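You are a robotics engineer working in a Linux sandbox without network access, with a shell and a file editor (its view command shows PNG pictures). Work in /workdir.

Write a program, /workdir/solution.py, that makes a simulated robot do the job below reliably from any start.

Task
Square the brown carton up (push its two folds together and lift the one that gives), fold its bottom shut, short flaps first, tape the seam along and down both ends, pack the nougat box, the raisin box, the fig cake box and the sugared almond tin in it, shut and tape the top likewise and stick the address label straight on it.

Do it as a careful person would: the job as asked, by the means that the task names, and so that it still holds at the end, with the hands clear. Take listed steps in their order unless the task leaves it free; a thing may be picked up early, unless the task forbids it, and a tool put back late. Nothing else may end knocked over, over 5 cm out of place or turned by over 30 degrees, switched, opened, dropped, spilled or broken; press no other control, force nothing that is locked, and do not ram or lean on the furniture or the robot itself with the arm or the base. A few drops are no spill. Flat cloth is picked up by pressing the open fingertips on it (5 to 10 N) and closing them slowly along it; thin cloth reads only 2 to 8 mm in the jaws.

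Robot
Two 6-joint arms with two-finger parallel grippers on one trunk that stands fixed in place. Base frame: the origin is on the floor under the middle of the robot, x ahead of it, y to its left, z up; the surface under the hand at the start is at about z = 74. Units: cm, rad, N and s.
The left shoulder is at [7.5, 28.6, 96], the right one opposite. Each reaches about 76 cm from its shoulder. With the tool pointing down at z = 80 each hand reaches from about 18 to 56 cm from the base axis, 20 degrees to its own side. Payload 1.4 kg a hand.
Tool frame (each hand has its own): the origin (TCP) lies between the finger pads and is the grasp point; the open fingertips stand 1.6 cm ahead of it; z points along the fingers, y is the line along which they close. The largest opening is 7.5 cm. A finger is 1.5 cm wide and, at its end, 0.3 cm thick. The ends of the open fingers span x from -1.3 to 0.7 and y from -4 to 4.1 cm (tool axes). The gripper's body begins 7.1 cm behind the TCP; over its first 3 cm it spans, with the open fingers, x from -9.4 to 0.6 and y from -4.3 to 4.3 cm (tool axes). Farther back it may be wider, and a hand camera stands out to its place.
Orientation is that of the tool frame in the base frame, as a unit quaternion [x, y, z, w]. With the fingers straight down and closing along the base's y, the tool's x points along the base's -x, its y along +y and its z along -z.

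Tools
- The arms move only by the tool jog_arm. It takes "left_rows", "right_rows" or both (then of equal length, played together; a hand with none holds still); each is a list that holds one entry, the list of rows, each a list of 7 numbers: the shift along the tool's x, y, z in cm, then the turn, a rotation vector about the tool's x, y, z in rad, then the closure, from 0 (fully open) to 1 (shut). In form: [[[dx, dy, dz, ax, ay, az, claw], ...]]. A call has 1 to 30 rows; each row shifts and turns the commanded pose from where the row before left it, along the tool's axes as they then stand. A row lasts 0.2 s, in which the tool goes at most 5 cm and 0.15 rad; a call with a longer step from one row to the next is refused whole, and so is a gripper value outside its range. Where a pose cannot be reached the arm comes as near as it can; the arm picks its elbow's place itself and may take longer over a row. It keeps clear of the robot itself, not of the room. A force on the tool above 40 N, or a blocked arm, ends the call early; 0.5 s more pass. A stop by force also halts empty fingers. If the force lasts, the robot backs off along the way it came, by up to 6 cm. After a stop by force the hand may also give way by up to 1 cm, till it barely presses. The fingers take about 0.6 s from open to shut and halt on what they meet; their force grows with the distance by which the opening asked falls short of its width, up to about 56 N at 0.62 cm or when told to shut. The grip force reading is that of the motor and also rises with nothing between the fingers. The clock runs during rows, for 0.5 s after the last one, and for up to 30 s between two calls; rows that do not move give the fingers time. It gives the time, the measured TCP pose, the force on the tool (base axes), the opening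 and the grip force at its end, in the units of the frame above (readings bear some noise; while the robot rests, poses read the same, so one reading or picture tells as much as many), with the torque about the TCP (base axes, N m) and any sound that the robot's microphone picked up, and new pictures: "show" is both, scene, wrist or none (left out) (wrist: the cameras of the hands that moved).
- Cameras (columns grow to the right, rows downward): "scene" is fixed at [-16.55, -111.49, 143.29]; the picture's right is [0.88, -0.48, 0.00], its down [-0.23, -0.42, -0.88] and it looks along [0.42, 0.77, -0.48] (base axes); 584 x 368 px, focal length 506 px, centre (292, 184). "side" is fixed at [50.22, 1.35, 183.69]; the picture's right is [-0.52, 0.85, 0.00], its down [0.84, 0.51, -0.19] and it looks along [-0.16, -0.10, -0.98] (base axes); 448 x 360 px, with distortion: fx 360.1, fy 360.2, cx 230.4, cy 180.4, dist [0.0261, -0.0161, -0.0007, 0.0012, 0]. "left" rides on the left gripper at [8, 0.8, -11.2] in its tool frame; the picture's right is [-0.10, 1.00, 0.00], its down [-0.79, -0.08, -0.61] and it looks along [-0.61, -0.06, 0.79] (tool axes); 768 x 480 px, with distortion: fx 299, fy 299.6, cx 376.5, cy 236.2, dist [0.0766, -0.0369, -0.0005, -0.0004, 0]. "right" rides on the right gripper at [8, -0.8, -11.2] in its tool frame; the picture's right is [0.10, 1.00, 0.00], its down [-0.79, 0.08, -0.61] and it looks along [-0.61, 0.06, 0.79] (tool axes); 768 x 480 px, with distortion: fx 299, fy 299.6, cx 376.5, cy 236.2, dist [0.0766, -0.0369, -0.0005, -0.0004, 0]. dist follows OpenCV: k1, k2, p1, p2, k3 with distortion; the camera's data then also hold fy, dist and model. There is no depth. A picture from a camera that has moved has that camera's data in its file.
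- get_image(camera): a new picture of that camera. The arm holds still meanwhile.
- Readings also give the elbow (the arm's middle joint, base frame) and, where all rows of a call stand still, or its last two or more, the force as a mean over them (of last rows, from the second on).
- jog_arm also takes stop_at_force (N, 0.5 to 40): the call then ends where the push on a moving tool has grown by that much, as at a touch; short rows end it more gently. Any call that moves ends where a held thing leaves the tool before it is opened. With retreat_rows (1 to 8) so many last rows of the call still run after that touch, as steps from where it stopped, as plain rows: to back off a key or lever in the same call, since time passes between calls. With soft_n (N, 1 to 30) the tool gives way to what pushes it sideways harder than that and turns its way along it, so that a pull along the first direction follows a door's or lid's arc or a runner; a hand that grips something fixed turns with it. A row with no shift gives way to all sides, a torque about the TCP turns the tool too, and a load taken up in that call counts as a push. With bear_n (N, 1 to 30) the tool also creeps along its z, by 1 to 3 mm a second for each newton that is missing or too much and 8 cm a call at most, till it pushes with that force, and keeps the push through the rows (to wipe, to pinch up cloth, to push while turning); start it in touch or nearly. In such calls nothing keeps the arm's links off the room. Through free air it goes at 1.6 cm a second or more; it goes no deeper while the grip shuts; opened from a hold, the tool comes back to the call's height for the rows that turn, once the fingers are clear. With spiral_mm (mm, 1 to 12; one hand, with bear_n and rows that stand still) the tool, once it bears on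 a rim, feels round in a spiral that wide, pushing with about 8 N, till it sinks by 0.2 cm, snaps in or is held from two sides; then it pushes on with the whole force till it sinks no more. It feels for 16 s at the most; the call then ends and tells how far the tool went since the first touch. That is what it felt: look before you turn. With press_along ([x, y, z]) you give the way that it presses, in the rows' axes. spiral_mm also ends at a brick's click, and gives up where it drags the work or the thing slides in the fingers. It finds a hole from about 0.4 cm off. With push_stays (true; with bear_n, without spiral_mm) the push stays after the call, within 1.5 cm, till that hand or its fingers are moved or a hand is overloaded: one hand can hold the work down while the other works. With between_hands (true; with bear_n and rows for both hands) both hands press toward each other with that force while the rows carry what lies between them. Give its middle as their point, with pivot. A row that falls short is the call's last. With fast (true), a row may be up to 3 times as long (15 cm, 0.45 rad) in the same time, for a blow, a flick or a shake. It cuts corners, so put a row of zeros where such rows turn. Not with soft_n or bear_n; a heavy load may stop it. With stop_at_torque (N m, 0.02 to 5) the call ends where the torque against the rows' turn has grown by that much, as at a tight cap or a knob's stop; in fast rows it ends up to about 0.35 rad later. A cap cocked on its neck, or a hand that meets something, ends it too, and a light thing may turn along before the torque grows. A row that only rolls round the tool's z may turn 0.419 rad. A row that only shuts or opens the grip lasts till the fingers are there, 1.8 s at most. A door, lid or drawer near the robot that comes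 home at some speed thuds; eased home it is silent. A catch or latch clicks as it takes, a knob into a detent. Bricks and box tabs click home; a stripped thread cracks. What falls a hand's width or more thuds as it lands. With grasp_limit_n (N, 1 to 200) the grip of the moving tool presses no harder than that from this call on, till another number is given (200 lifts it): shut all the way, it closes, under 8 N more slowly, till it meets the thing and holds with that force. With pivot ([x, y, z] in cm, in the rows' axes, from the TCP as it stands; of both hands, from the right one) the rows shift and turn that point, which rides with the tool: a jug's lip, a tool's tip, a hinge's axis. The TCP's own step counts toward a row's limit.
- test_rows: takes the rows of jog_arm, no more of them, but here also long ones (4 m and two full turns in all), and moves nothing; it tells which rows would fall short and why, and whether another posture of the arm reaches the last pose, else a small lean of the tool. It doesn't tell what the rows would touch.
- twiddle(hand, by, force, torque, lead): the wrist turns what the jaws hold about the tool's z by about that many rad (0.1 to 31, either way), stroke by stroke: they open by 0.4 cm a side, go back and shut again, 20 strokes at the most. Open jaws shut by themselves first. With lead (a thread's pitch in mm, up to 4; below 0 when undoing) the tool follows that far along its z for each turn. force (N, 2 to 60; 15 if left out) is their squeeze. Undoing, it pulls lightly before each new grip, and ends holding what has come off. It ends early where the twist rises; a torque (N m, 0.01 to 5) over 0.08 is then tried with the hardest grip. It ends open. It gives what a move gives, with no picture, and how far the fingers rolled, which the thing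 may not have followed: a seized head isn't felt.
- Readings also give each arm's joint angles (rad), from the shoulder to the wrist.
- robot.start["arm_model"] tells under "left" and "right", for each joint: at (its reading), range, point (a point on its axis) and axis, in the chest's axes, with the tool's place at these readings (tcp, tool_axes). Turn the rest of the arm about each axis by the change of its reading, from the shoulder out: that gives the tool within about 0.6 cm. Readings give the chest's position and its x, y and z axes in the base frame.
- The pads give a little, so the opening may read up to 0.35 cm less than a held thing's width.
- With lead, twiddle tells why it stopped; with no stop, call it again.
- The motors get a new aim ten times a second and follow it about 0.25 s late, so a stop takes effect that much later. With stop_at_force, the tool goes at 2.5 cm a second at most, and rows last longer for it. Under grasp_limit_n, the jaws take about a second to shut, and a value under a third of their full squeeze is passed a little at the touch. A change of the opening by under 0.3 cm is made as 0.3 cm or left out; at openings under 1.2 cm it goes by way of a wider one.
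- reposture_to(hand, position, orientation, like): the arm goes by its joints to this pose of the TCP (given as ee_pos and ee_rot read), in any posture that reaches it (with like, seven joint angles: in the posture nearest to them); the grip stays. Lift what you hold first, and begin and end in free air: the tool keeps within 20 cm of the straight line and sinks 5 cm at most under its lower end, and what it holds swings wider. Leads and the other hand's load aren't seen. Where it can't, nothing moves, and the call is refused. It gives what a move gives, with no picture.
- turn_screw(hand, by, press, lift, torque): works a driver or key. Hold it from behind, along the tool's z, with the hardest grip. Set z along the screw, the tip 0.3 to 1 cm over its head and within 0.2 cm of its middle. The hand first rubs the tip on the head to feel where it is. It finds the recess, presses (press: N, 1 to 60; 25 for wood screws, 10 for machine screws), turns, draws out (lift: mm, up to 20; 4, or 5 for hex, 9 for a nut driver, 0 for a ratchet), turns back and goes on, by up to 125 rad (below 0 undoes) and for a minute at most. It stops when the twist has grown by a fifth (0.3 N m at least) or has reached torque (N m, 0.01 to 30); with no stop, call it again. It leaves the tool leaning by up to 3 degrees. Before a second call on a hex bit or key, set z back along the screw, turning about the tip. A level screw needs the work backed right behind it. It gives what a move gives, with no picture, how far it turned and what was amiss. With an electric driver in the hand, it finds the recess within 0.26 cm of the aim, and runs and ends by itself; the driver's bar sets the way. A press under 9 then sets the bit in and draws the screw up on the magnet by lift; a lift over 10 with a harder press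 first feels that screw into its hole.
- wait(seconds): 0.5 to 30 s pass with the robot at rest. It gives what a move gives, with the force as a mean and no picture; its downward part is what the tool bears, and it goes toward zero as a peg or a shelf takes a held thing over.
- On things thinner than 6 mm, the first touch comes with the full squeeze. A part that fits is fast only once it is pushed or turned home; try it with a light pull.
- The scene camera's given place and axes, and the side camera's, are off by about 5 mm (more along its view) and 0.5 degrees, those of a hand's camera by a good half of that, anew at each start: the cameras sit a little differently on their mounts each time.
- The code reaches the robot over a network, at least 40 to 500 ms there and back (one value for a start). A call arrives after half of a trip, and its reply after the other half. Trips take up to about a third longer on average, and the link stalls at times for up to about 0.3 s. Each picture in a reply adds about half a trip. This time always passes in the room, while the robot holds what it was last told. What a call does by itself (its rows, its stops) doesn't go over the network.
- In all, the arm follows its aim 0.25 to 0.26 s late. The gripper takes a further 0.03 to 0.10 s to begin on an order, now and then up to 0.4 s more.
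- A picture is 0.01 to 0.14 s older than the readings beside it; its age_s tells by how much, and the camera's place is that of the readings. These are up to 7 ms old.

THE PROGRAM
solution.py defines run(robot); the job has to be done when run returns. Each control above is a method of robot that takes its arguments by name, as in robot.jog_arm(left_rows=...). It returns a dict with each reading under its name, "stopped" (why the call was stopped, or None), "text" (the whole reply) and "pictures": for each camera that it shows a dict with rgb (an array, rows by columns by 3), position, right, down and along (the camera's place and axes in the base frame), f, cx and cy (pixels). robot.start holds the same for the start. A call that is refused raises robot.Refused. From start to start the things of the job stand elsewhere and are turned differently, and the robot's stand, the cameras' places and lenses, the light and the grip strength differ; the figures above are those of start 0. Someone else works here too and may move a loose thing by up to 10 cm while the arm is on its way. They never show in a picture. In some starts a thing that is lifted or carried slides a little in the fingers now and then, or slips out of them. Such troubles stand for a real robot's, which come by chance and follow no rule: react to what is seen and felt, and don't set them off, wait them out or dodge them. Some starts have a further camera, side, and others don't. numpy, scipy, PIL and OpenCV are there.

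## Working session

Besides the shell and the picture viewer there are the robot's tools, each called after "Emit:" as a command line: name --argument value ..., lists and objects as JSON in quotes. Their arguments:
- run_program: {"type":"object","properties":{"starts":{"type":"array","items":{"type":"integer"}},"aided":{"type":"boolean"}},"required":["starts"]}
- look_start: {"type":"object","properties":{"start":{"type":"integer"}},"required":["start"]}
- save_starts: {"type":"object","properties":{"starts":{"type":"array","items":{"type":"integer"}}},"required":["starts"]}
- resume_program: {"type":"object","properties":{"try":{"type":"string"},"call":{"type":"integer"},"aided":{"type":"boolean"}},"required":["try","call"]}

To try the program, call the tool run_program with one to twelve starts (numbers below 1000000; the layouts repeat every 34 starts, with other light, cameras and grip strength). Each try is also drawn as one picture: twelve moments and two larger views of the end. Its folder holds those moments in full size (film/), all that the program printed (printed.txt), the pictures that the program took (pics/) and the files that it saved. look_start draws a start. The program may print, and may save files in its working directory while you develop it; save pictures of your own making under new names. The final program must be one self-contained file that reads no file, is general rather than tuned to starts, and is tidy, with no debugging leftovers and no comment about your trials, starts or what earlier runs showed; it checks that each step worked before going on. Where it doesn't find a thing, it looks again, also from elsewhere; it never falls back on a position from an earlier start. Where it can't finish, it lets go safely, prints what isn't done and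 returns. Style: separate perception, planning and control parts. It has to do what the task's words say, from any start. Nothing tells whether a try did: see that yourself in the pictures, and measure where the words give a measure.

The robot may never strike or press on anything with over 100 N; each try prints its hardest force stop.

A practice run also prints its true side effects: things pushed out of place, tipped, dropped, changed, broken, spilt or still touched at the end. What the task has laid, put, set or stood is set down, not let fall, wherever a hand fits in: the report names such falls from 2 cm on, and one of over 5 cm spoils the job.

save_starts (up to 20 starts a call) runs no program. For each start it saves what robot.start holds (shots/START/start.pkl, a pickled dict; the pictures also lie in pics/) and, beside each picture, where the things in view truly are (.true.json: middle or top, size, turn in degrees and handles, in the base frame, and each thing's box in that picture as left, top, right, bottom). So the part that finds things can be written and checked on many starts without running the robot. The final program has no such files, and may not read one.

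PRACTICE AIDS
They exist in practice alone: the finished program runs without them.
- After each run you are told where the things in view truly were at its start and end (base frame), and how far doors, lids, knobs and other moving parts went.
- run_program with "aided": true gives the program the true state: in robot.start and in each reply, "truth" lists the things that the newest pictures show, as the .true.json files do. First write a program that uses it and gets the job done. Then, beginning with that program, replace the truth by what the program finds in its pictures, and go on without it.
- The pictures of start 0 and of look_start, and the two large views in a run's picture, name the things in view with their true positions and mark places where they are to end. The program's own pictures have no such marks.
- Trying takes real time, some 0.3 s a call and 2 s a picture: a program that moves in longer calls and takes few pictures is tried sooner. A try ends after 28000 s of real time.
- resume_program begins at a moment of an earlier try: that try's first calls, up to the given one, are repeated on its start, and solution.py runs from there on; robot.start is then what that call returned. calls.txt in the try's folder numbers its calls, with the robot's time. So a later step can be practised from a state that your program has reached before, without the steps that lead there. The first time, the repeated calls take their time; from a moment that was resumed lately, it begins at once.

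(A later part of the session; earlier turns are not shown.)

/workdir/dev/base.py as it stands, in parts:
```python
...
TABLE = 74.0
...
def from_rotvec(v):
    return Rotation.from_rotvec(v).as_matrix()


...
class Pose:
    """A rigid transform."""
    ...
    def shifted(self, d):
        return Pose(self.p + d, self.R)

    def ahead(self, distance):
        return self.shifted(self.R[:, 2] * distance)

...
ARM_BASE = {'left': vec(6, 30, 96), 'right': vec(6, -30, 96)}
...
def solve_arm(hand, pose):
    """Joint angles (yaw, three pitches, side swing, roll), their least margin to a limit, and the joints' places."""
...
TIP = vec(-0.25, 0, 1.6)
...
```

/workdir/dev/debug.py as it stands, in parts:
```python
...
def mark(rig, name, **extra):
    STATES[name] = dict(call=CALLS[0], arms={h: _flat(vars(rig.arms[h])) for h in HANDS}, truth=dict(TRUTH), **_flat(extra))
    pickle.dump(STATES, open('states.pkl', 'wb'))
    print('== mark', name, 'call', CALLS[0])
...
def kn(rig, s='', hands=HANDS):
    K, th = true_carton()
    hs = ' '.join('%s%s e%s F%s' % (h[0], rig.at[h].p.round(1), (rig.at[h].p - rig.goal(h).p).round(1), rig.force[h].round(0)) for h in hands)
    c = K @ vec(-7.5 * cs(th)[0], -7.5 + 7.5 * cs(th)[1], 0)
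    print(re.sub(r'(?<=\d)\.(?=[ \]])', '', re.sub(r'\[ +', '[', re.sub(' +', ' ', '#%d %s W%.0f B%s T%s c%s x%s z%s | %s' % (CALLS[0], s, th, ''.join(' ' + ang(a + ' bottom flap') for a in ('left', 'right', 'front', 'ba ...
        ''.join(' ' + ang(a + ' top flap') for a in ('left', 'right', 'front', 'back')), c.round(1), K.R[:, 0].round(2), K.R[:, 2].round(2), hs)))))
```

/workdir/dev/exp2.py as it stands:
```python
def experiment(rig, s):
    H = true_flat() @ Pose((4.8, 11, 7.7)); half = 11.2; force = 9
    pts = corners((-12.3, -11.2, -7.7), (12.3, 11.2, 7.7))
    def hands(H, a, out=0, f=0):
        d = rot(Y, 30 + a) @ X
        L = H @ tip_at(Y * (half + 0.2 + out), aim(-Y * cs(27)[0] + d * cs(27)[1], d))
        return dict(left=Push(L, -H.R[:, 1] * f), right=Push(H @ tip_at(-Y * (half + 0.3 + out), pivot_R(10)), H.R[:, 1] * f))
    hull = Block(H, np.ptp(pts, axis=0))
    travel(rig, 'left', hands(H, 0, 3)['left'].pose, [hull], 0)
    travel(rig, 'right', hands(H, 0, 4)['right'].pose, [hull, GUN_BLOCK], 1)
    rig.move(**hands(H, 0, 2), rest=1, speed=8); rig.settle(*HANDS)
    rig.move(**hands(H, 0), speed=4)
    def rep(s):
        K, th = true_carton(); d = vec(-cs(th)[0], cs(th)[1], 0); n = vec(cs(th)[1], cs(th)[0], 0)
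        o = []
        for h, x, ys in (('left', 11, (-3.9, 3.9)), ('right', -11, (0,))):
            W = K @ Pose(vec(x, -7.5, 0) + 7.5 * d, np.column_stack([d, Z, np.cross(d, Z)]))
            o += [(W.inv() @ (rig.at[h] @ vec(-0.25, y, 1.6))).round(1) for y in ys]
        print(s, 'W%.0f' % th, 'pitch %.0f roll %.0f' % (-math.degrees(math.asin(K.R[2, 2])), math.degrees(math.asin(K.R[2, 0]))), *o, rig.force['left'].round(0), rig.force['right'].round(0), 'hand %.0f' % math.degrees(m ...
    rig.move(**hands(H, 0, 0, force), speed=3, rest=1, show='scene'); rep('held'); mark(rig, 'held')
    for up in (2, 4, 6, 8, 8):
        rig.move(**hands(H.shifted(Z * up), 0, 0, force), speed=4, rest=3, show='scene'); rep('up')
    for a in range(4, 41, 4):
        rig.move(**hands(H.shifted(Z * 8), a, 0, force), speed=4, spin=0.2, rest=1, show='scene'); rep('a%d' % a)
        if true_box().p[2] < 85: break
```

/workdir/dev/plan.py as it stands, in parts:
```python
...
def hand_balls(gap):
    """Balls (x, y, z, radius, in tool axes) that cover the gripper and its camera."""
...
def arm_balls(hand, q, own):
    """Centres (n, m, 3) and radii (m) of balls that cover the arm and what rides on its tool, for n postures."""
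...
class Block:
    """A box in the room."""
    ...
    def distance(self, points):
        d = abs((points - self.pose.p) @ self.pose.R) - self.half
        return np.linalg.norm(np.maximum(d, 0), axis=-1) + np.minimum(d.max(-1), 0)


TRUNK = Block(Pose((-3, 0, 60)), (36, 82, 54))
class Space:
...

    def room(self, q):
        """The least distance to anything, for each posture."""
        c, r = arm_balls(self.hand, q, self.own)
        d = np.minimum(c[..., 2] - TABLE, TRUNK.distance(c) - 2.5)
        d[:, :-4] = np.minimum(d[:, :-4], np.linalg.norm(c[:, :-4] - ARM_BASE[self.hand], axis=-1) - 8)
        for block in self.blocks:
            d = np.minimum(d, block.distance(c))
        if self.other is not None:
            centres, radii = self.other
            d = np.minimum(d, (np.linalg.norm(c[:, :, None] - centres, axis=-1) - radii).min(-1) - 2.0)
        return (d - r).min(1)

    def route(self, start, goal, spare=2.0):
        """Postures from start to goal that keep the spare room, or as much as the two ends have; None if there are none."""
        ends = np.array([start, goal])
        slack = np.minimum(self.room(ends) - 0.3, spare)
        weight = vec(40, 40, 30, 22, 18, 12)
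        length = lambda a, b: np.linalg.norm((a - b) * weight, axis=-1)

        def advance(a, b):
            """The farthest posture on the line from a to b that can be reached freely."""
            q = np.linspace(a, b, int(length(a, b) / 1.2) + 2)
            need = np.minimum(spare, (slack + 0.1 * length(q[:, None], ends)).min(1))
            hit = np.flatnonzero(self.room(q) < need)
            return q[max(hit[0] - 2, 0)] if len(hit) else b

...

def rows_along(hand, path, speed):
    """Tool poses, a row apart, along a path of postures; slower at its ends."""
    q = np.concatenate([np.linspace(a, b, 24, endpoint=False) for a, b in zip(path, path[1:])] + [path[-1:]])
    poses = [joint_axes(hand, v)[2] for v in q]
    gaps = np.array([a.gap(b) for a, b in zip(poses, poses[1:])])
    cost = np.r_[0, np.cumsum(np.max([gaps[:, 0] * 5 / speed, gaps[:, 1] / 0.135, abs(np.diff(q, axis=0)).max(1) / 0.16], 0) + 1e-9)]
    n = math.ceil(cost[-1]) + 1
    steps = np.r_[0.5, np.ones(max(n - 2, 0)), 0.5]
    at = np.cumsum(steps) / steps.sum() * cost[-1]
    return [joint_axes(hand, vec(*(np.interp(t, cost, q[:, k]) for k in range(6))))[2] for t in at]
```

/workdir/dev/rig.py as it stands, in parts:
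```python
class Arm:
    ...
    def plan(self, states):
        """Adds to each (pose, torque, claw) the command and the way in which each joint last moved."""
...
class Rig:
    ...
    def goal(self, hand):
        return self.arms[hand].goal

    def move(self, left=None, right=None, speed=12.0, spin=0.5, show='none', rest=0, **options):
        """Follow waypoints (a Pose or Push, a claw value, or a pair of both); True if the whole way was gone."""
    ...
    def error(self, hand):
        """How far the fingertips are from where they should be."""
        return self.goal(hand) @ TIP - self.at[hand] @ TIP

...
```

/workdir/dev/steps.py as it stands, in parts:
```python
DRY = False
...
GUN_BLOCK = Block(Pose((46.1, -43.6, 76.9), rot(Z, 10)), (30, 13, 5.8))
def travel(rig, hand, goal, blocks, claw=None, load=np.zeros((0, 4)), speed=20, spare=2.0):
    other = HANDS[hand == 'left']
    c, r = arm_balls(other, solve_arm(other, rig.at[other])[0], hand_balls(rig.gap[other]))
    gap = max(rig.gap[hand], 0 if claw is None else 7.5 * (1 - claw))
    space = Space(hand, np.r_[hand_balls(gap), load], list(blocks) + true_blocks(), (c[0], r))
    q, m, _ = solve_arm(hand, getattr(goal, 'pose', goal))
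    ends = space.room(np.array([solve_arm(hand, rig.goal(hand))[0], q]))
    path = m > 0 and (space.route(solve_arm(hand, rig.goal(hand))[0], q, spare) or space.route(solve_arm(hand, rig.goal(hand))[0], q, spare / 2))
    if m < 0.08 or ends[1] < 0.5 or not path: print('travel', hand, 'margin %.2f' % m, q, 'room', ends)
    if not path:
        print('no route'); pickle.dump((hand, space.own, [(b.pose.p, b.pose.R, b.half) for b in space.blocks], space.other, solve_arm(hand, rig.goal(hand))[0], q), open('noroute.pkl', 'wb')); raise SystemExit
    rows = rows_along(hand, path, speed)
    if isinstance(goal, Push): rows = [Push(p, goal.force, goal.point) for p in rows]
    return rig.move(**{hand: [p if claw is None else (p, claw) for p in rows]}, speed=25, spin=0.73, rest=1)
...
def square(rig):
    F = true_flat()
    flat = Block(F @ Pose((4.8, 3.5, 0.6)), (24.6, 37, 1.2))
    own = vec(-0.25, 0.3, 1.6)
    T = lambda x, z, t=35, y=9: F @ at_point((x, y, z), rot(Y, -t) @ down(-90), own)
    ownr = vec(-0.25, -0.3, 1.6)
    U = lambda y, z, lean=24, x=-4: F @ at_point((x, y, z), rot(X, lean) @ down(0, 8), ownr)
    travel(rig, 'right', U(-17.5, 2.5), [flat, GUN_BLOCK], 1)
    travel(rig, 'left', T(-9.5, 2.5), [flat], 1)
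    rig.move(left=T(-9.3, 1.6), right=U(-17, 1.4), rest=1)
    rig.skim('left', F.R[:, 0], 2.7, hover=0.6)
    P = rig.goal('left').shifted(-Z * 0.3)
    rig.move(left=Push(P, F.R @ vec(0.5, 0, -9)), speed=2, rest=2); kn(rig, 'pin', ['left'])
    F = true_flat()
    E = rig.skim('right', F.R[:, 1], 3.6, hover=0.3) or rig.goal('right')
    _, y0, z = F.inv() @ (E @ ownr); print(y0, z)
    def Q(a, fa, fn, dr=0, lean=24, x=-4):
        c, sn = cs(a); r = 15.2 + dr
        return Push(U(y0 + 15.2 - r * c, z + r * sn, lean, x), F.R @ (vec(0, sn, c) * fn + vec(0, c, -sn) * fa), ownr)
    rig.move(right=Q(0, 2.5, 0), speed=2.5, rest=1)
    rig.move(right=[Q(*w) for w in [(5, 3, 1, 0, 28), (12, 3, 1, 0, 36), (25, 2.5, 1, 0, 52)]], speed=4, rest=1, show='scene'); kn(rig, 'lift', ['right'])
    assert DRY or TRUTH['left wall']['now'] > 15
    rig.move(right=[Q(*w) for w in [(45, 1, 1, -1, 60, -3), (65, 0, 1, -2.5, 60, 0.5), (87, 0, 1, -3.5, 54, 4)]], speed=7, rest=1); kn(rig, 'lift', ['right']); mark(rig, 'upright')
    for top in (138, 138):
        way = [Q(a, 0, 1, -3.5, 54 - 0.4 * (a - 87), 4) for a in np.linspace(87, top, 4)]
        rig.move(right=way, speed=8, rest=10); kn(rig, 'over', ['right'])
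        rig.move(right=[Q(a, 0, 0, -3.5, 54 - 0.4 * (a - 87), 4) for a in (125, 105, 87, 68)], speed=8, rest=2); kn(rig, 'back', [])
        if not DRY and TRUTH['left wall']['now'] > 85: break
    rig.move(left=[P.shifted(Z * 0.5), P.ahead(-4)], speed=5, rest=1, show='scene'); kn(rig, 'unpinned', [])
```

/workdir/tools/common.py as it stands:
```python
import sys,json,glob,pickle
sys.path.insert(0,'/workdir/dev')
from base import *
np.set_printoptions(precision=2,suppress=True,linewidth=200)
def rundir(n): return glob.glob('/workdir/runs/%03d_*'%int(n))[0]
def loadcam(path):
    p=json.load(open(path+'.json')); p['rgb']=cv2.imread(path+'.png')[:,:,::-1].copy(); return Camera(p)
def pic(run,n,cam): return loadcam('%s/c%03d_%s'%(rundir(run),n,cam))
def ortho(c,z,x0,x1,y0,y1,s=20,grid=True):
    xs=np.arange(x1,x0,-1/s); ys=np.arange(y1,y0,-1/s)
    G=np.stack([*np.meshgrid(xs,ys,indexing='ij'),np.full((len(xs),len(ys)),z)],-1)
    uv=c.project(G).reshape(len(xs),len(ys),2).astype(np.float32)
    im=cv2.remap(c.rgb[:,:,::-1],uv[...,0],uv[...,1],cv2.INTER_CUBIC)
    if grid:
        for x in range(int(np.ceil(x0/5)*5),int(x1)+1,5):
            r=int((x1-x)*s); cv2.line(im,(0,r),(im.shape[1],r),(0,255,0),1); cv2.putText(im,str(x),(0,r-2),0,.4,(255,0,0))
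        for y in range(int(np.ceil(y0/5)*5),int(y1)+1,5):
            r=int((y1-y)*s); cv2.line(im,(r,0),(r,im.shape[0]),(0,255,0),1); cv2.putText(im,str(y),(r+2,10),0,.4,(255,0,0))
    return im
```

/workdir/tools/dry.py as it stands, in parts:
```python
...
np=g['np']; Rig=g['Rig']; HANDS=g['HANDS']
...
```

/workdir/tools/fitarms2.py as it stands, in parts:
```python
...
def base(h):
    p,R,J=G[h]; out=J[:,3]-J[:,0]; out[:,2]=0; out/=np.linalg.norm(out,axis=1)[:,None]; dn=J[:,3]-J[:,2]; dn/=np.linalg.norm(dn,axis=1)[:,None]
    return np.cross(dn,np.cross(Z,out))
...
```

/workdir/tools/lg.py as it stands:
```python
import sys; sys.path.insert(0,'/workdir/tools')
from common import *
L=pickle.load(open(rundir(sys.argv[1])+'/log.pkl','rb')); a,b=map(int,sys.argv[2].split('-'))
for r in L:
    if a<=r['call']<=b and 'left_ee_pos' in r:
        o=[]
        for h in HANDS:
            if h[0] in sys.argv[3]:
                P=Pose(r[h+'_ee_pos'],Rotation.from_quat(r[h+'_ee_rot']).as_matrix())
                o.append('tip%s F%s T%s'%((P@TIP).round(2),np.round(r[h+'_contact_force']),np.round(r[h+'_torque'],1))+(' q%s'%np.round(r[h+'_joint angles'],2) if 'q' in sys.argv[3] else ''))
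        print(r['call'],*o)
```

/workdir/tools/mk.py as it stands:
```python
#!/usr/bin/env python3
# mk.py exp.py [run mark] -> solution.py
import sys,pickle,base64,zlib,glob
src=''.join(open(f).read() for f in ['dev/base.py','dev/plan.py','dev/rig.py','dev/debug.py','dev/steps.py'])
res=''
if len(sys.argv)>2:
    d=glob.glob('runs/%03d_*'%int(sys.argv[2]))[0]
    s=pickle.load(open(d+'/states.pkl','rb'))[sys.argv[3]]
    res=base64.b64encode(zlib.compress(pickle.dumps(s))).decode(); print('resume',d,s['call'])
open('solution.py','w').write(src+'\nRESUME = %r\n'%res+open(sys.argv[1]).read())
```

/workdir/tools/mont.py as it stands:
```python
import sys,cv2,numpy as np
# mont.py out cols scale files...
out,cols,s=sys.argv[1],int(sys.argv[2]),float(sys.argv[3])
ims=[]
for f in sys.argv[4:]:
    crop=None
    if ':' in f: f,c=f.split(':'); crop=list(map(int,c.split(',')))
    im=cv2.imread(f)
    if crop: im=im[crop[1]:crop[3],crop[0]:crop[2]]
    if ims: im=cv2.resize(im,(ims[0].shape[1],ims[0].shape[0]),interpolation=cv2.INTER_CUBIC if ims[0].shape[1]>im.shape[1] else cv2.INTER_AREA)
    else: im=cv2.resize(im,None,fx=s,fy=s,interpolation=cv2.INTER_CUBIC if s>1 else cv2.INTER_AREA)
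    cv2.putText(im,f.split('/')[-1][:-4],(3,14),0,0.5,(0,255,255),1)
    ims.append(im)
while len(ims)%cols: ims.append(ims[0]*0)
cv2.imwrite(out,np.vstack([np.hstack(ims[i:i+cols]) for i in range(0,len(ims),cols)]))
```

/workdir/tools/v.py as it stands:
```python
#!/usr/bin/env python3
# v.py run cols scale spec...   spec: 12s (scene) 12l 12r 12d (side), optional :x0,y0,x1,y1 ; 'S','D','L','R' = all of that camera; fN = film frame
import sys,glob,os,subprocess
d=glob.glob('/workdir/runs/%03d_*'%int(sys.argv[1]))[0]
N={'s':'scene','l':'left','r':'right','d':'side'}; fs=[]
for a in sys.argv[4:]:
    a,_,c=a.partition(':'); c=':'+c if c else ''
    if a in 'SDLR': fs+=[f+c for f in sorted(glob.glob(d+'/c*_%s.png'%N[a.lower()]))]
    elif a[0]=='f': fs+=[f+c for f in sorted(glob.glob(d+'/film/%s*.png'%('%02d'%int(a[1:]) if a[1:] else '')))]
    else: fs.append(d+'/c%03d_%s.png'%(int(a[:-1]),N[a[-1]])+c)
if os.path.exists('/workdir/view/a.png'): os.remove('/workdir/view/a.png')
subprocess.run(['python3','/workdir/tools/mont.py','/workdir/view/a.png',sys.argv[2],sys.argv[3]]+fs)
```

Emit:
resume_program --try "047_start42" --call 50 --aided true

```text
start 42: the program ran to its end; ended at 103 s after 6 calls; force stops 0; side effects: pc carton right is still touched; pc carton back top is still touched; picture: runs/048_start42/film.png
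truly, at the start (base frame, cm): brown carton middle [44.7, -4.5, 74.2], turned -90.0 degrees; nougat box middle [39.6, 37.1, 75.2], turned -98.0 degrees; brown carton inside top [40.5, -4.5, 81.8], turned -90.0 degrees; raisin box middle [32.9, 23.4, 75.8], turned 22.0 degrees; fig cake box middle [29.1, 12.1, 75.5], turned 95.0 degrees; sugared almond tin middle [50.3, 34.2, 76.9], turned -42.0 degrees; address label middle [55.2, 23.0, 81.5], turned -90.0 degrees; brown carton front bottom flap middle [36.1, -4.5, 74.2], turned to 0.0 degrees (shut 90.0, open 0.0); brown carton left bottom flap middle [36.5, -1.0, 74.8], turned to 0.0 degrees (shut 90.0, open 0.0); brown carton back bottom flap middle [36.1, -19.5, 75.1], turned to 0.0 degrees (shut 90.0, open 0.0); brown carton left wall middle [44.7, -1.0, 74.8], turned to 2.0 degrees (shut 90.0, open 0.0); brown carton right bottom flap middle [36.5, -23.0, 74.4], turned to -0.0 degrees (shut 90.0, open 0.0); brown carton back wall middle [44.7, -19.5, 75.1], turned to 178.0 degrees (shut 90.0, open 0.0); brown carton right wall middle [44.7, -23.0, 74.4], turned to 2.0 degrees (shut 90.0, open 0.0); label feeder middle [57.8, 23.0, 77.7], turned -90.0 degrees; brown carton left top flap middle [52.9, -1.0, 74.8], turned to 0.0 degrees (shut 90.0, open 0.0)
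truly, at the end (base frame, cm): brown carton middle [48.1, -9.6, 77.1], turned -73.0 degrees; nougat box middle [39.6, 37.1, 75.2], turned -98.0 degrees; brown carton inside top [43.5, -8.8, 84.5], turned -73.0 degrees; raisin box middle [32.9, 23.4, 75.8], turned 22.0 degrees; fig cake box middle [29.1, 12.1, 75.5], turned 95.0 degrees; sugared almond tin middle [50.3, 34.2, 76.9], turned -42.0 degrees; address label middle [55.2, 23.0, 81.5], turned -90.0 degrees; brown carton right bottom flap middle [41.4, -15.8, 84.0], turned to 1.6 degrees (shut 90.0, open 0.0); brown carton right wall middle [49.3, -13.5, 84.1], turned to 135.0 degrees (shut 90.0, open 0.0); brown carton back top flap middle [52.6, 5.4, 84.5], turned to 5.3 degrees (shut 90.0, open 0.0); brown carton left top flap middle [51.0, 9.4, 77.8], turned to -1.8 degrees (shut 90.0, open 0.0); brown carton front bottom flap middle [39.8, -12.1, 77.1], turned to -0.5 degrees (shut 90.0, open 0.0); brown carton back wall middle [44.3, 3.0, 84.8], turned to 45.0 degrees (shut 90.0, open 0.0); brown carton left wall middle [43.2, 7.0, 77.8], turned to 135.0 degrees (shut 90.0, open 0.0); brown carton right top flap middle [57.2, -11.1, 84.1], turned to 0.0 degrees (shut 90.0, open 0.0); label feeder middle [57.8, 23.0, 77.7], turned -90.0 degrees
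truly, parts that move: brown carton front bottom flap turns from 90 (shut) to 0 (open) degrees: 0 at the start, -1 to 0.6 on the way, -0.5 at the end; brown carton left bottom flap turns from 90 (shut) to 0 (open) degrees: 0 at the start, 0 to 0.2 on the way, 0.2 at the end; brown carton back bottom flap turns from 90 (shut) to 0 (open) degrees: 0 at the start, -0.6 to 0 on the way, -0.6 at the end; brown carton left wall turns from 90 (shut) to 0 (open) degrees: 2 at the start, 2 to 135 on the way, 135 at the end; brown carton right bottom flap turns from 90 (shut) to 0 (open) degrees: -0 at the start, -0.1 to 3.2 on the way, 1.6 at the end; brown carton back wall turns from 90 (shut) to 0 (open) degrees: 178 at the start, 45 to 178 on the way, 45 at the end; brown carton right wall turns from 90 (shut) to 0 (open) degrees: 2 at the start, 2 to 135 on the way, 135 at the end; brown carton left top flap turns from 90 (shut) to 0 (open) degrees: 0 at the start, -1.9 to 0 on the way, -1.8 at the end
travel left margin 0.24 [-0.17  0.74  2.51 -1.29 -0.93 -1.41] room [-0.06  0.06]
!! #55 left  row 2 (row 2: joint 4 at its end (1 is at the shoulder); short by 2.2 cm and 0.0 rad)
#56 abort W135 B 0~ 2 -0 -1~ T -2 0 1~ 5 c[46.2 -3.3 81 ] x[-0.27 0.92 -0.28] z[0.96 0.29 0.01] | l[48.9 12.6 86.5] e[3.2 1.2 4.5] F[-5 13 27] r[46.4 -19.2 83.6] e[0.1 -0.9 0.9] F[-4 -14 9]
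```

```bash
cd /workdir; cat runs/048_start42/calls.txt | tail -8 | cut -c1-150; python3 tools/lg.py 48 50-56 lr; ls runs/048_start42/film; python3 tools/v.py 48 3 0.9 f3:130,60,500,330 f5:130,60,500,330 f7:130,60,500,330 f8:130,60,500,330 f9:130,60,500,330 f11:130,60,500,330
```

```text
49 86.5 s jog_arm
50 89.5 s jog_arm
51 94.0 s jog_arm
52 98.1 s jog_arm
53 99.9 s jog_arm
54 101.4 s jog_arm
55 102.7 s jog_arm
56 103.0 s get_image
51 tip[ 45.76 -14.29 102.05] F[-0. -1.  1.] T[0. 0. 0.] tip[ 44.46 -19.97  85.42] F[-2.  1.  0.] T[-0. -0. -0.]
52 tip[48.57 11.45 85.29] F[2. 2. 6.] T[ 0. -0.  0.] tip[ 44.47 -19.79  85.98] F[-0.  1.  2.] T[ 0. -0. -0.]
53 tip[48.41 11.01 86.43] F[0. 1. 8.] T[-0.  0. -0.] tip[ 46.89 -20.16  83.65] F[-1. -7.  7.] T[0.  0.1 0. ]
54 tip[49.57 11.19 87.47] F[-2.  6.  9.] T[ 0.2  0.1 -0. ] tip[ 46.9  -19.    82.14] F[ 0. -7.  5.] T[-0.   0.1  0.1]
55 tip[49.53 11.08 86.46] F[-5. 13. 27.] T[ 0.4  1.  -0. ] tip[ 46.85 -18.02  82.58] F[ -4. -14.   9.] T[-0.1  0.1  0.1]
00_0s.png
01_12s.png
02_17s.png
03_28s.png
04_40s.png
05_45s.png
06_56s.png
07_61s.png
08_78s.png
09_89s.png
10_98s.png
11_103s.png
```

View /workdir/view/a.png

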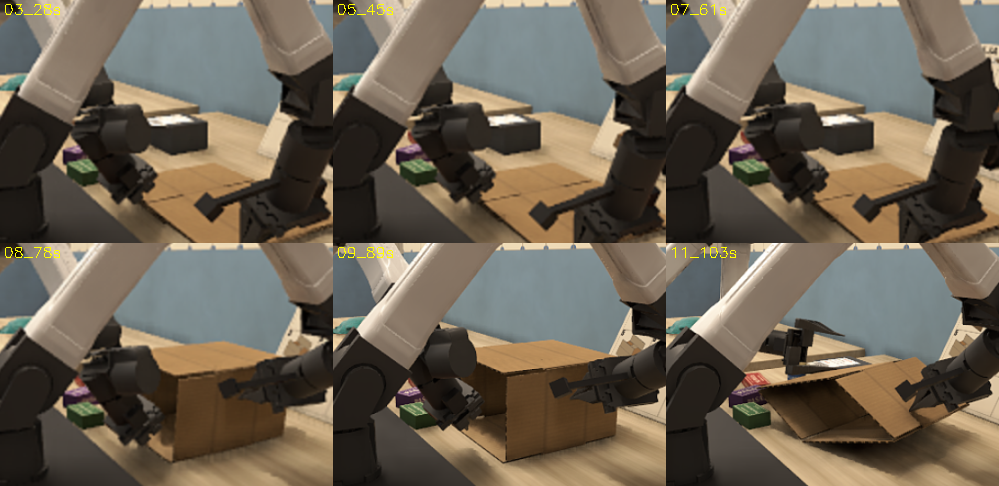

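```bash
cd /workdir; python3 - <<'E'
s=open('dev/plan.py').read()
i=s.index("    def room(self, q):"); j=s.index("    def route(")
s=s[:i]+'''    def rooms(self, q):
        """The least distance to each thing (columns), for each posture (rows)."""
        c, r = arm_balls(self.hand, q, self.own)
        post = np.linalg.norm(c - ARM_BASE[self.hand], axis=-1) - 8
        post[:, -4:] = 99
        d = [c[..., 2] - TABLE, TRUNK.distance(c) - 2.5, post] + [block.distance(c) for block in self.blocks]
        if self.other is not None:
            centres, radii = self.other
            d.append((np.linalg.norm(c[:, :, None] - centres, axis=-1) - radii).min(-1) - 2.0)
        return (np.array(d) - r).min(2).T

    def room(self, q):
        return self.rooms(q).min(1)

'''+s[j:]
s=s.replace("slack = np.minimum(self.room(ends) - 0.3, spare)","slack = np.minimum(self.rooms(ends) - 0.3, spare)")
s=s.replace("""            need = np.minimum(spare, (slack + 0.1 * length(q[:, None], ends)).min(1))
            hit = np.flatnonzero(self.room(q) < need)""","""            need = np.minimum(spare, (slack + 0.12 * length(q[:, None], ends)[..., None]).min(1))
            hit = np.flatnonzero((self.rooms(q) < need).any(1))""")
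open('dev/plan.py','w').write(s)
s=open('dev/steps.py').read()
s=s.replace("speed=20, spare=2.0):","speed=20, spare=3.0):")
open('dev/steps.py','w').write(s)
s=open('dev/exp2.py').read()
s=s.replace("""    travel(rig, 'left', hands(H, 0, 3)['left'].pose, [hull], 0)
    travel(rig, 'right', hands(H, 0, 4)['right'].pose, [hull, GUN_BLOCK], 1)
""","""    travel(rig, 'right', hands(H, 0, 4)['right'].pose, [hull, GUN_BLOCK], 1)
    travel(rig, 'left', hands(H, 0, 3.5)['left'].pose, [hull], 0); kn(rig, 'round', ['left'])
""").replace("Pose((4.8, 11, 7.7))","Pose((4.8, 11, 8.2))").replace("-7.7), (12.3, 11.2, 7.7)","-8.2), (12.3, 11.2, 7.2)").replace("30 + a","33 + a")
open('dev/exp2.py','w').write(s)
E
python3 tools/mk.py dev/exp2.py 47 square; python3 tools/dry.py 8 | grep -v ' W'
```

```text
resume runs/047_start42 50
travel left margin 0.42 [-0.14  0.68  2.46 -1.11 -0.98 -1.44] room [-0.01 -1.02]
== mark held call 56
dry time 26 s, calls 62
```

Emit:
resume_program --try "047_start42" --call 50 --aided true

```text
start 42: the program ran to its end; ended at 120 s after 13 calls; force stops 0; side effects: none; picture: runs/049_start42/film.png
truly, at the start (base frame, cm): brown carton middle [44.7, -4.5, 74.2], turned -90.0 degrees; nougat box middle [39.6, 37.1, 75.2], turned -98.0 degrees; brown carton inside top [40.5, -4.5, 81.8], turned -90.0 degrees; raisin box middle [32.9, 23.4, 75.8], turned 22.0 degrees; fig cake box middle [29.1, 12.1, 75.5], turned 95.0 degrees; sugared almond tin middle [50.3, 34.2, 76.9], turned -42.0 degrees; address label middle [55.2, 23.0, 81.5], turned -90.0 degrees; brown carton front bottom flap middle [36.1, -4.5, 74.2], turned to 0.0 degrees (shut 90.0, open 0.0); brown carton left bottom flap middle [36.5, -1.0, 74.8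], turned to 0.0 degrees (shut 90.0, open 0.0); brown carton back bottom flap middle [36.1, -19.5, 75.1], turned to 0.0 degrees (shut 90.0, open 0.0); brown carton left wall middle [44.7, -1.0, 74.8], turned to 2.0 degrees (shut 90.0, open 0.0); brown carton right bottom flap middle [36.5, -23.0, 74.4], turned to -0.0 degrees (shut 90.0, open 0.0); brown carton back wall middle [44.7, -19.5, 75.1], turned to 178.0 degrees (shut 90.0, open 0.0); brown carton right wall middle [44.7, -23.0, 74.4], turned to 2.0 degrees (shut 90.0, open 0.0); label feeder middle [57.8, 23.0, 77.7], turned -90.0 degrees; brown carton left top flap middle [52.9, -1.0, 74.8], turned to 0.0 degrees (shut 90.0, open 0.0)
truly, at the end (base frame, cm): brown carton middle [53.7, 3.1, 74.2], turned -121.0 degrees; nougat box middle [39.6, 37.1, 75.2], turned -98.0 degrees; raisin box middle [32.9, 23.4, 75.8], turned 22.0 degrees; fig cake box middle [29.1, 12.1, 75.5], turned 95.0 degrees; sugared almond tin middle [50.3, 34.2, 76.9], turned -42.0 degrees; address label middle [55.2, 23.0, 81.5], turned -90.0 degrees; brown carton back bottom flap middle [43.1, 2.3, 88.1], turned to 1.5 degrees (shut 90.0, open 0.0); brown carton left bottom flap middle [50.9, 14.3, 81.3], turned to -0.8 degrees (shut 90.0, open 0.0); brown carton right wall middle [46.3, -9.1, 81.1], turned to 65.8 degrees (shut 90.0, open 0.0); brown carton back wall middle [50.5, -2.2, 88.2], turned to 114.2 degrees (shut 90.0, open 0.0); brown carton right top flap middle [53.4, -13.3, 81.2], turned to 1.2 degrees (shut 90.0, open 0.0); brown carton front bottom flap middle [46.3, 7.6, 74.3], turned to 1.2 degrees (shut 90.0, open 0.0); brown carton back top flap middle [57.9, -6.7, 88.3], turned to -0.4 degrees (shut 90.0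, open 0.0); brown carton right bottom flap middle [39.2, -4.9, 81.1], turned to -1.0 degrees (shut 90.0, open 0.0); brown carton left wall middle [57.9, 10.0, 81.3], turned to 65.8 degrees (shut 90.0, open 0.0); brown carton left top flap middle [65.0, 5.7, 81.3], turned to 0.2 degrees (shut 90.0, open 0.0)
truly, parts that move: brown carton front bottom flap turns from 90 (shut) to 0 (open) degrees: 0 at the start, 0 to 5.4 on the way, 1.2 at the end; brown carton left bottom flap turns from 90 (shut) to 0 (open) degrees: 0 at the start, -1.3 to 1.7 on the way, -0.8 at the end; brown carton back bottom flap turns from 90 (shut) to 0 (open) degrees: 0 at the start, -0.6 to 12.1 on the way, 1.5 at the end; brown carton left wall turns from 90 (shut) to 0 (open) degrees: 2 at the start, 2 to 89.4 on the way, 65.8 at the end; brown carton right bottom flap turns from 90 (shut) to 0 (open) degrees: -0 at the start, -3.2 to 1.4 on the way, -1 at the end; brown carton back wall turns from 90 (shut) to 0 (open) degrees: 178 at the start, 90.6 to 178 on the way, 114.2 at the end; brown carton right wall turns from 90 (shut) to 0 (open) degrees: 2 at the start, 2 to 89.4 on the way, 65.8 at the end; brown carton left top flap turns from 90 (shut) to 0 (open) degrees: 0 at the start, 0 to 0.2 on the way, 0.2 at the end
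travel left margin 0.35 [-0.15  0.68  2.51 -1.18 -0.95 -1.41] room [-0.06  0.11]
#52 round W82 B -1 0 1 5 T 0 0 1~ 0~ c[53.2 1.7 81.9] x[0.47 0.88 0 ] z[0.88 -0.47 0.02] | l[47.2 12.2 87 ] e[1.5 -0.6 4.5] F[-0 -0 5]
held W52 pitch -1 roll 0 [  4.9 -10.   -7.6] [10.3 -8.2 -2.2] [ 4.2  2.1 -1.8] [-1.  2. 10.] [ 2. -8. -1.] hand 14
== mark held call 57
up W53 pitch -5 roll -1 [  5.6 -11.   -7.2] [10.7 -8.  -2.1] [ 4.6  1.8 -1.4] [-1.  3.  4.] [-0. -6. -2.] hand 20
up W49 pitch -6 roll -6 [  6.4 -11.6  -6.9] [11.1 -7.9 -1.9] [ 4.7  1.7 -1.3] [0. 3. 2.] [ 0. -4. -2.] hand 25
up W52 pitch -7 roll -6 [  7.2 -11.9  -7.3] [11.8 -7.6 -2.7] [ 5.9  1.5 -0.7] [0. 0. 0.] [-0. -1. -2.] hand 29
up W66 pitch -0 roll 0 [  7.9 -12.1  -9.1] [13.2 -8.5 -4.6] [10.6  1.4  1.3] [ 1.  0. -1.] [ 0.  0. -1.] hand 31
up W66 pitch -0 roll 0 [  8.  -12.1  -9.1] [13.2 -8.5 -4.6] [10.6  1.4  1.3] [ 0. -0. -1.] [-0. -0. -0.] hand 31
a4 W66 pitch -0 roll 0 [  8.2 -12.4  -9.2] [13.1 -8.4 -4.6] [10.6  1.4  1.3] [-0. -0. -1.] [-0. -0. -1.] hand 35
```

```bash
cd /workdir; ls runs/049_start42/film; python3 tools/lg.py 49 50-53 lq; cat > /tmp/t.py <<'E'
import pickle,sys
exec(open('/workdir/dev/base.py').read()); exec(open('/workdir/dev/plan.py').read())
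np.set_printoptions(precision=2,suppress=True,linewidth=200)
L=pickle.load(open('/workdir/runs/049_start42/log.pkl','rb'))
S=pickle.load(open('/workdir/runs/047_start42/states.pkl','rb'))['square']
c=S['arms']['left']['cmd']; P=Pose(c[1],c[2])
hull=Block(Pose((46.6,-3.9,81.9)),(24.6,22.4,15.4))
for r in L[:3]:
    rows=r['args'].get('left_rows')
    if not rows: continue
    print(r['call'],len(rows[0]),r['time'])
    for w in rows[0]:
        P=P@Pose(w[:3],from_rotvec(w[3:6])); q=solve_arm('left',P)[0]
        c,rr=arm_balls('left',q,hand_balls(7.5*(1-w[6]))); d=hull.distance(c[0])-rr
        print((P@TIP).round(1),q,'%.1f'%d.min(),d.argmin(),len(rr))
E
python3 /tmp/t.py
```

```text
00_86s.png
01_89s.png
02_99s.png
03_105s.png
04_107s.png
05_109s.png
06_112s.png
07_114s.png
08_116s.png
09_118s.png
10_120s.png
11_120s.png
51 tip[30.83 -6.87 78.09] F[ 1. -1. -1.] T[-0. -0. -0.] q[ 1.23  0.8   0.    1.61  0.51  2.13 -0.41]
52 tip[47.6  10.65 86.83] F[-0. -0.  5.] T[-0.  -0.2  0. ] q[ 0.15  0.64  0.    2.49 -1.3   0.59 -1.45]
53 tip[47.07  8.7  86.42] F[-3.  0.  6.] T[-0.1 -0.2 -0. ] q[ 0.2   0.66  0.    2.49 -1.33  0.62 -1.42]
52 30 99.3
[30.7 -8.  79.7] [-1.24  0.77  1.59  0.52  0.58 -0.35] 0.1 0 37
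[ 30.5 -11.1  82.5] [-1.29  0.75  1.53  0.5   0.62 -0.38] 0.6 0 37
[ 30.8 -13.9  85.6] [-1.31  0.73  1.47  0.48  0.64 -0.49] 0.4 0 37
[ 30.8 -16.4  88.8] [-1.33  0.71  1.41  0.47  0.65 -0.59] 2.3 0 37
[ 32.1 -18.2  91.3] [-1.3   0.69  1.39  0.41  0.6  -0.69] 5.2 1 37
[ 35.8 -18.3  91.7] [-1.22  0.66  1.45  0.26  0.5  -0.78] 2.6 1 37
[ 39.5 -18.5  93.3] [-1.13  0.63  1.49  0.11  0.39 -0.86] 2.2 3 37
[ 43.  -18.1  95.3] [-1.06  0.6   1.53 -0.03  0.3  -0.93] 3.3 3 37
[ 46.2 -17.4  97.6] [-0.98  0.58  1.57 -0.16  0.21 -1.01] 4.9 3 37
[ 49.  -16.2 100.2] [-0.91  0.56  1.61 -0.28  0.12 -1.08] 6.9 3 37
[ 51.6 -14.6 103. ] [-0.84  0.53  1.64 -0.4   0.03 -1.14] 9.3 3 37
[ 53.7 -12.7 105.9] [-0.78  0.51  1.67 -0.52 -0.05 -1.21] 11.4 11 37
[ 55.3 -10.4 108.8] [-0.71  0.49  1.71 -0.63 -0.13 -1.27] 13.4 11 37
[ 56.8  -7.3 110. ] [-0.63  0.48  1.77 -0.77 -0.23 -1.34] 13.9 33 37
[ 57.7  -3.5 110.2] [-0.54  0.47  1.86 -0.91 -0.35 -1.41] 12.7 33 37
[ 57.9   0.4 110.3] [-0.44  0.46  1.95 -1.06 -0.47 -1.49] 12.3 33 37
[ 57.4   4.3 110.3] [-0.35  0.46  2.04 -1.2  -0.59 -1.56] 12.1 17 37
[ 56.2   7.9 110.3] [-0.26  0.45  2.13 -1.35 -0.7  -1.63] 11.1 17 37
[ 55.6  10.1 107.3] [-0.2   0.49  2.21 -1.44 -0.77 -1.67] 8.9 17 37
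[ 55.3  10.5 103.2] [-0.19  0.53  2.26 -1.44 -0.77 -1.66] 6.4 17 37
[54.7 10.9 99.3] [-0.19  0.57  2.32 -1.44 -0.77 -1.66] 4.8 17 37
[53.9 11.6 95.4] [-0.18  0.61  2.37 -1.44 -0.75 -1.65] 4.6 17 37
[52.6 12.1 91.6] [-0.18  0.65  2.43 -1.44 -0.74 -1.65] 4.9 1 37
[50.9 12.7 87.9] [-0.18  0.69  2.49 -1.44 -0.73 -1.65] 5.4 0 37
[49.  13.4 84.5] [-0.17  0.73  2.55 -1.44 -0.72 -1.65] 5.5 0 37
[47.7 12.9 82.6] [-0.17  0.73  2.56 -1.37 -0.78 -1.59] 5.1 0 37
[47.9 12.1 83.7] [-0.16  0.69  2.52 -1.29 -0.85 -1.52] 4.5 0 37
[47.  11.6 83.1] [-0.15  0.67  2.51 -1.21 -0.92 -1.44] 4.1 1 37
[46.5 11.3 82.9] [-0.15  0.66  2.5  -1.17 -0.96 -1.4 ] 3.8 1 37
[46.5 11.3 82.9] [-0.15  0.66  2.5  -1.17 -0.96 -1.4 ] 3.8 1 37
53 3 100.8
[46.5 10.4 82.3] [-0.18  0.69  2.5  -1.2  -0.92 -1.39] 2.9 1 37
[46.3  9.7 81.9] [-0.2   0.7   2.49 -1.21 -0.9  -1.37] 2.2 1 37
[46.3  9.7 81.9] [-0.2   0.7   2.49 -1.21 -0.9  -1.37] 2.2 1 37
```

```bash
cd /workdir; python3 - <<'E'
s=open('dev/plan.py').read()
s=s.replace("slack + 0.12 * length","slack + 0.2 * length")
s=s.replace("""        slack = np.minimum(self.rooms(ends) - 0.3, spare)
""","""        spare = np.r_[np.minimum(spare, (3.0, 1.0, 1.0)), np.full(self.rooms(ends).shape[1] - 3, spare)]
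        slack = np.minimum(self.rooms(ends) - 0.3, spare)
""")
s=s.replace('''def rows_along(hand, path, speed):
    """Tool poses, a row apart, along a path of postures; slower at its ends."""
''','''def rows_along(space, path):
    """Tool poses, a row apart, along a path of postures; slower where there is little room and at the ends."""
    hand = space.hand
''')
s=s.replace("""    cost = np.r_[0, np.cumsum(np.max([gaps[:, 0] * 5 / speed, gaps[:, 1] / 0.135, abs(np.diff(q, axis=0)).max(1) / 0.16], 0) + 1e-9)]
""","""    pace = np.clip(np.delete(space.rooms(q[1:]), (1, 2), 1).min(1) / 6, 0.35, 1)
    cost = np.r_[0, np.cumsum(np.max([gaps[:, 0] / 4, gaps[:, 1] / 0.135, abs(np.diff(q, axis=0)).max(1) / 0.16], 0) / pace + 1e-9)]
""")
open('dev/plan.py','w').write(s)
s=open('dev/steps.py').read()
s=s.replace("speed=20, spare=3.0):","spare=5.0):")
s=s.replace("path = m > 0 and (space.route(solve_arm(hand, rig.goal(hand))[0], q, spare) or space.route(solve_arm(hand, rig.goal(hand))[0], q, spare / 2))",
 "path = m > 0 and next(filter(None, (space.route(solve_arm(hand, rig.goal(hand))[0], q, spare * k) for k in (1, 0.6, 0.3))), None)")
s=s.replace("rows_along(hand, path, speed)","rows_along(space, path)")
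s=s.replace("P.ahead(-4)], speed=5","P.ahead(-3), P.ahead(-7).shifted(Z)], speed=5")
open('dev/steps.py','w').write(s)
s=open('dev/exp2.py').read()
s=s.replace("    travel(rig, 'right', hands(H, 0, 4)","    rig.move(left=rig.goal('left').ahead(-3).shifted(Z))\n    travel(rig, 'right', hands(H, 0, 4)")
s=s.replace("kn(rig, 'round', ['left'])","kn(rig, 'round', ['left']); mark(rig, 'round'); assert DRY or np.linalg.norm(rig.error('left')) < 2")
open('dev/exp2.py','w').write(s)
E
python3 tools/mk.py dev/exp2.py 47 square; time python3 tools/dry.py 8 | grep -v ' W'
```

```text
resume runs/047_start42 50
travel left margin 0.42 [-0.14  0.68  2.46 -1.11 -0.98 -1.44] room [ 1.71 -1.02]
== mark round call 54
== mark held call 57
dry time 31 s, calls 63
real	0m2.450s
user	0m2.413s
sys	0m0.109s
```

Emit:
resume_program --try "047_start42" --call 50 --aided true

```text
start 42: the program ran to its end; ended at 146 s after 24 calls; force stops 0; side effects: pc carton right is still touched; pc carton back is still touched; picture: runs/050_start42/film.png
truly, at the start (base frame, cm): brown carton middle [44.7, -4.5, 74.2], turned -90.0 degrees; nougat box middle [39.6, 37.1, 75.2], turned -98.0 degrees; brown carton inside top [40.5, -4.5, 81.8], turned -90.0 degrees; raisin box middle [32.9, 23.4, 75.8], turned 22.0 degrees; fig cake box middle [29.1, 12.1, 75.5], turned 95.0 degrees; sugared almond tin middle [50.3, 34.2, 76.9], turned -42.0 degrees; address label middle [55.2, 23.0, 81.5], turned -90.0 degrees; brown carton front bottom flap middle [36.1, -4.5, 74.2], turned to 0.0 degrees (shut 90.0, open 0.0); brown carton left bottom flap middle [36.5, -1.0, 74.8], turned to 0.0 degrees (shut 90.0, open 0.0); brown carton back bottom flap middle [36.1,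 -19.5, 75.1], turned to 0.0 degrees (shut 90.0, open 0.0); brown carton left wall middle [44.7, -1.0, 74.8], turned to 2.0 degrees (shut 90.0, open 0.0); brown carton right bottom flap middle [36.5, -23.0, 74.4], turned to -0.0 degrees (shut 90.0, open 0.0); brown carton back wall middle [44.7, -19.5, 75.1], turned to 178.0 degrees (shut 90.0, open 0.0); brown carton right wall middle [44.7, -23.0, 74.4], turned to 2.0 degrees (shut 90.0, open 0.0); label feeder middle [57.8, 23.0, 77.7], turned -90.0 degrees; brown carton left top flap middle [52.9, -1.0, 74.8], turned to 0.0 degrees (shut 90.0, open 0.0)
truly, at the end (base frame, cm): brown carton middle [45.7, -0.7, 78.7], turned -74.0 degrees; nougat box middle [39.6, 37.1, 75.2], turned -98.0 degrees; brown carton inside top [40.8, 1.2, 85.7], turned -74.0 degrees; raisin box middle [32.9, 23.4, 75.8], turned 22.0 degrees; fig cake box middle [29.1, 12.1, 75.5], turned 95.0 degrees; sugared almond tin middle [50.3, 34.2, 76.9], turned -42.0 degrees; address label middle [55.2, 23.0, 81.5], turned -90.0 degrees; brown carton right wall middle [49.0, -11.6, 90.9], turned to 55.6 degrees (shut 90.0, open 0.0); brown carton right bottom flap middle [41.0, -13.9, 90.9], turned to 1.3 degrees (shut 90.0, open 0.0); brown carton left wall middle [43.2, 7.9, 81.8], turned to 55.6 degrees (shut 90.0, open 0.0); brown carton back wall middle [46.4, -3.0, 93.9], turned to 124.4 degrees (shut 90.0, open 0.0); brown carton right top flap middle [56.9, -9.3, 90.9], turned to 0.0 degrees (shut 90.0, open 0.0); brown carton back bottom flap middle [38.1, -5.4, 93.9], turned to -0.5 degrees (shut 90.0, open 0.0); brown carton left top flap middle [51.1, 10.3, 81.8], turned to 0.0 degrees (shut 90.0, open 0.0); brown carton back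 top flap middle [54.7, -0.5, 93.9], turned to 0.0 degrees (shut 90.0, open 0.0); brown carton left bottom flap middle [35.3, 5.6, 81.8], turned to 0.2 degrees (shut 90.0, open 0.0)
truly, parts that move: brown carton front bottom flap turns from 90 (shut) to 0 (open) degrees: 0 at the start, 0 to 0 on the way, -0 at the end; brown carton left bottom flap turns from 90 (shut) to 0 (open) degrees: 0 at the start, 0 to 0.2 on the way, 0.2 at the end; brown carton back bottom flap turns from 90 (shut) to 0 (open) degrees: 0 at the start, -0.6 to 0 on the way, -0.5 at the end; brown carton left wall turns from 90 (shut) to 0 (open) degrees: 2 at the start, 2 to 90.3 on the way, 55.6 at the end; brown carton right bottom flap turns from 90 (shut) to 0 (open) degrees: -0 at the start, -0 to 1.4 on the way, 1.3 at the end; brown carton back wall turns from 90 (shut) to 0 (open) degrees: 178 at the start, 89.7 to 178 on the way, 124.4 at the end; brown carton right wall turns from 90 (shut) to 0 (open) degrees: 2 at the start, 2 to 90.3 on the way, 55.6 at the end; brown carton left top flap turns from 90 (shut) to 0 (open) degrees: 0 at the start, 0 to 0 on the way, 0 at the end
travel left margin 0.35 [-0.15  0.68  2.51 -1.18 -0.95 -1.41] room [1.66 0.11]
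#54 round W89 B 0 1 -0~ -1~ T 0 -0 1~ 0 c[46.6 -3.9 81.9] x[0.01 1 0 ] z[1 -0.01 -0 ] | l[45.8 12.8 82.7] e[0.1 -0.1 0.3] F[-0 0 -1]
== mark round call 54
held W90 pitch 0 roll -0 [-2.9 -2.8 -0.2] [ 3.7  1.4 -0.2] [ 0.9 -0.1 -0.2] [-2.  8.  1.] [ 1. -7. -0.] hand 33
== mark held call 59
up W90 pitch -0 roll 0 [-2.8 -2.8 -0.2] [ 3.7  1.5 -0.2] [ 0.9 -0.1 -0.2] [ 1.  8. -3.] [ 0. -8. -2.] hand 33
up W90 pitch 0 roll 0 [-2.8 -2.8 -0.2] [ 3.8  1.4 -0.2] [ 1.  -0.1 -0.2] [ 0.  8. -1.] [ 1. -8. -1.] hand 34
up W90 pitch 0 roll 1 [-2.7 -2.8 -0.2] [ 3.8  1.5 -0.1] [ 1.  -0.1 -0.2] [ 0.  8. -2.] [-2. -8. -1.] hand 34
up W90 pitch 0 roll 1 [-2.7 -2.8 -0.2] [ 3.9  1.5 -0.1] [ 0.9 -0.1 -0.2] [-1.  8. -1.] [-0. -7. -1.] hand 34
up W90 pitch 1 roll 1 [-2.7 -2.8 -0.2] [ 3.9  1.5 -0.2] [ 0.9 -0.1 -0.2] [-0.  7. -3.] [ 1. -9. -0.] hand 34
a4 W56 pitch 17 roll -23 [ 2.  -3.3  0.1] [ 9.3 -0.7  0.2] [-3.7 -4.  -0.3] [-1.  2. -2.] [ 1. -2. -1.] hand 37
a8 W53 pitch 22 roll -23 [ 1.9 -3.3  0.1] [ 9.3 -1.   0.5] [-4.7 -4.  -0.3] [ 1.  2. -2.] [ 0. -1. -1.] hand 40
a12 W53 pitch 23 roll -22 [ 1.9 -3.3  0.1] [ 9.2 -0.7  0.3] [-4.9 -4.  -0.3] [-1.  1. -1.] [ 0. -2. -0.] hand 44
a16 W51 pitch -0 roll -26 [ 7.7 -2.3  0.2] [13.3  3.2 -0.5] [-0.  -3.3 -0.4] [ 1.  1. -1.] [ 0. -1. -1.] hand 48
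a20 W52 pitch 0 roll -26 [ 8.1 -2.5  0.2] [13.3  3.2 -0.8] [ 0.  -3.3 -0.4] [-1.  2.  0.] [ 1. -2. -1.] hand 51
a24 W52 pitch -0 roll -26 [ 8.2 -2.7  0.1] [13.   3.3 -1.1] [ 0.1 -3.3 -0.4] [-1.  0. -0.] [ 2. -1. -1.] hand 55
a28 W52 pitch -0 roll -26 [ 8.3 -2.7  0.2] [12.7  3.6 -1.2] [ 0.1 -3.2 -0.5] [-2.  1.  1.] [ 0. -1. -2.] hand 59
a32 W53 pitch -0 roll -25 [ 8.6 -2.7  0.1] [12.5  3.9 -1.5] [ 0.2 -3.1 -0.5] [-2. -0.  0.] [ 1. -2. -1.] hand 63
a36 W54 pitch 0 roll -25 [ 8.8 -2.7 -0. ] [12.2  4.1 -1.9] [ 0.4 -3.  -0.5] [-1.  0. -0.] [-0. -2.  0.] hand 67
a40 W56 pitch -0 roll -24 [ 9.1 -2.7 -0.3] [12.   4.3 -2.3] [ 0.5 -3.  -0.5] [-2. -1.  1.] [ 1. -1. -1.] hand 71
```

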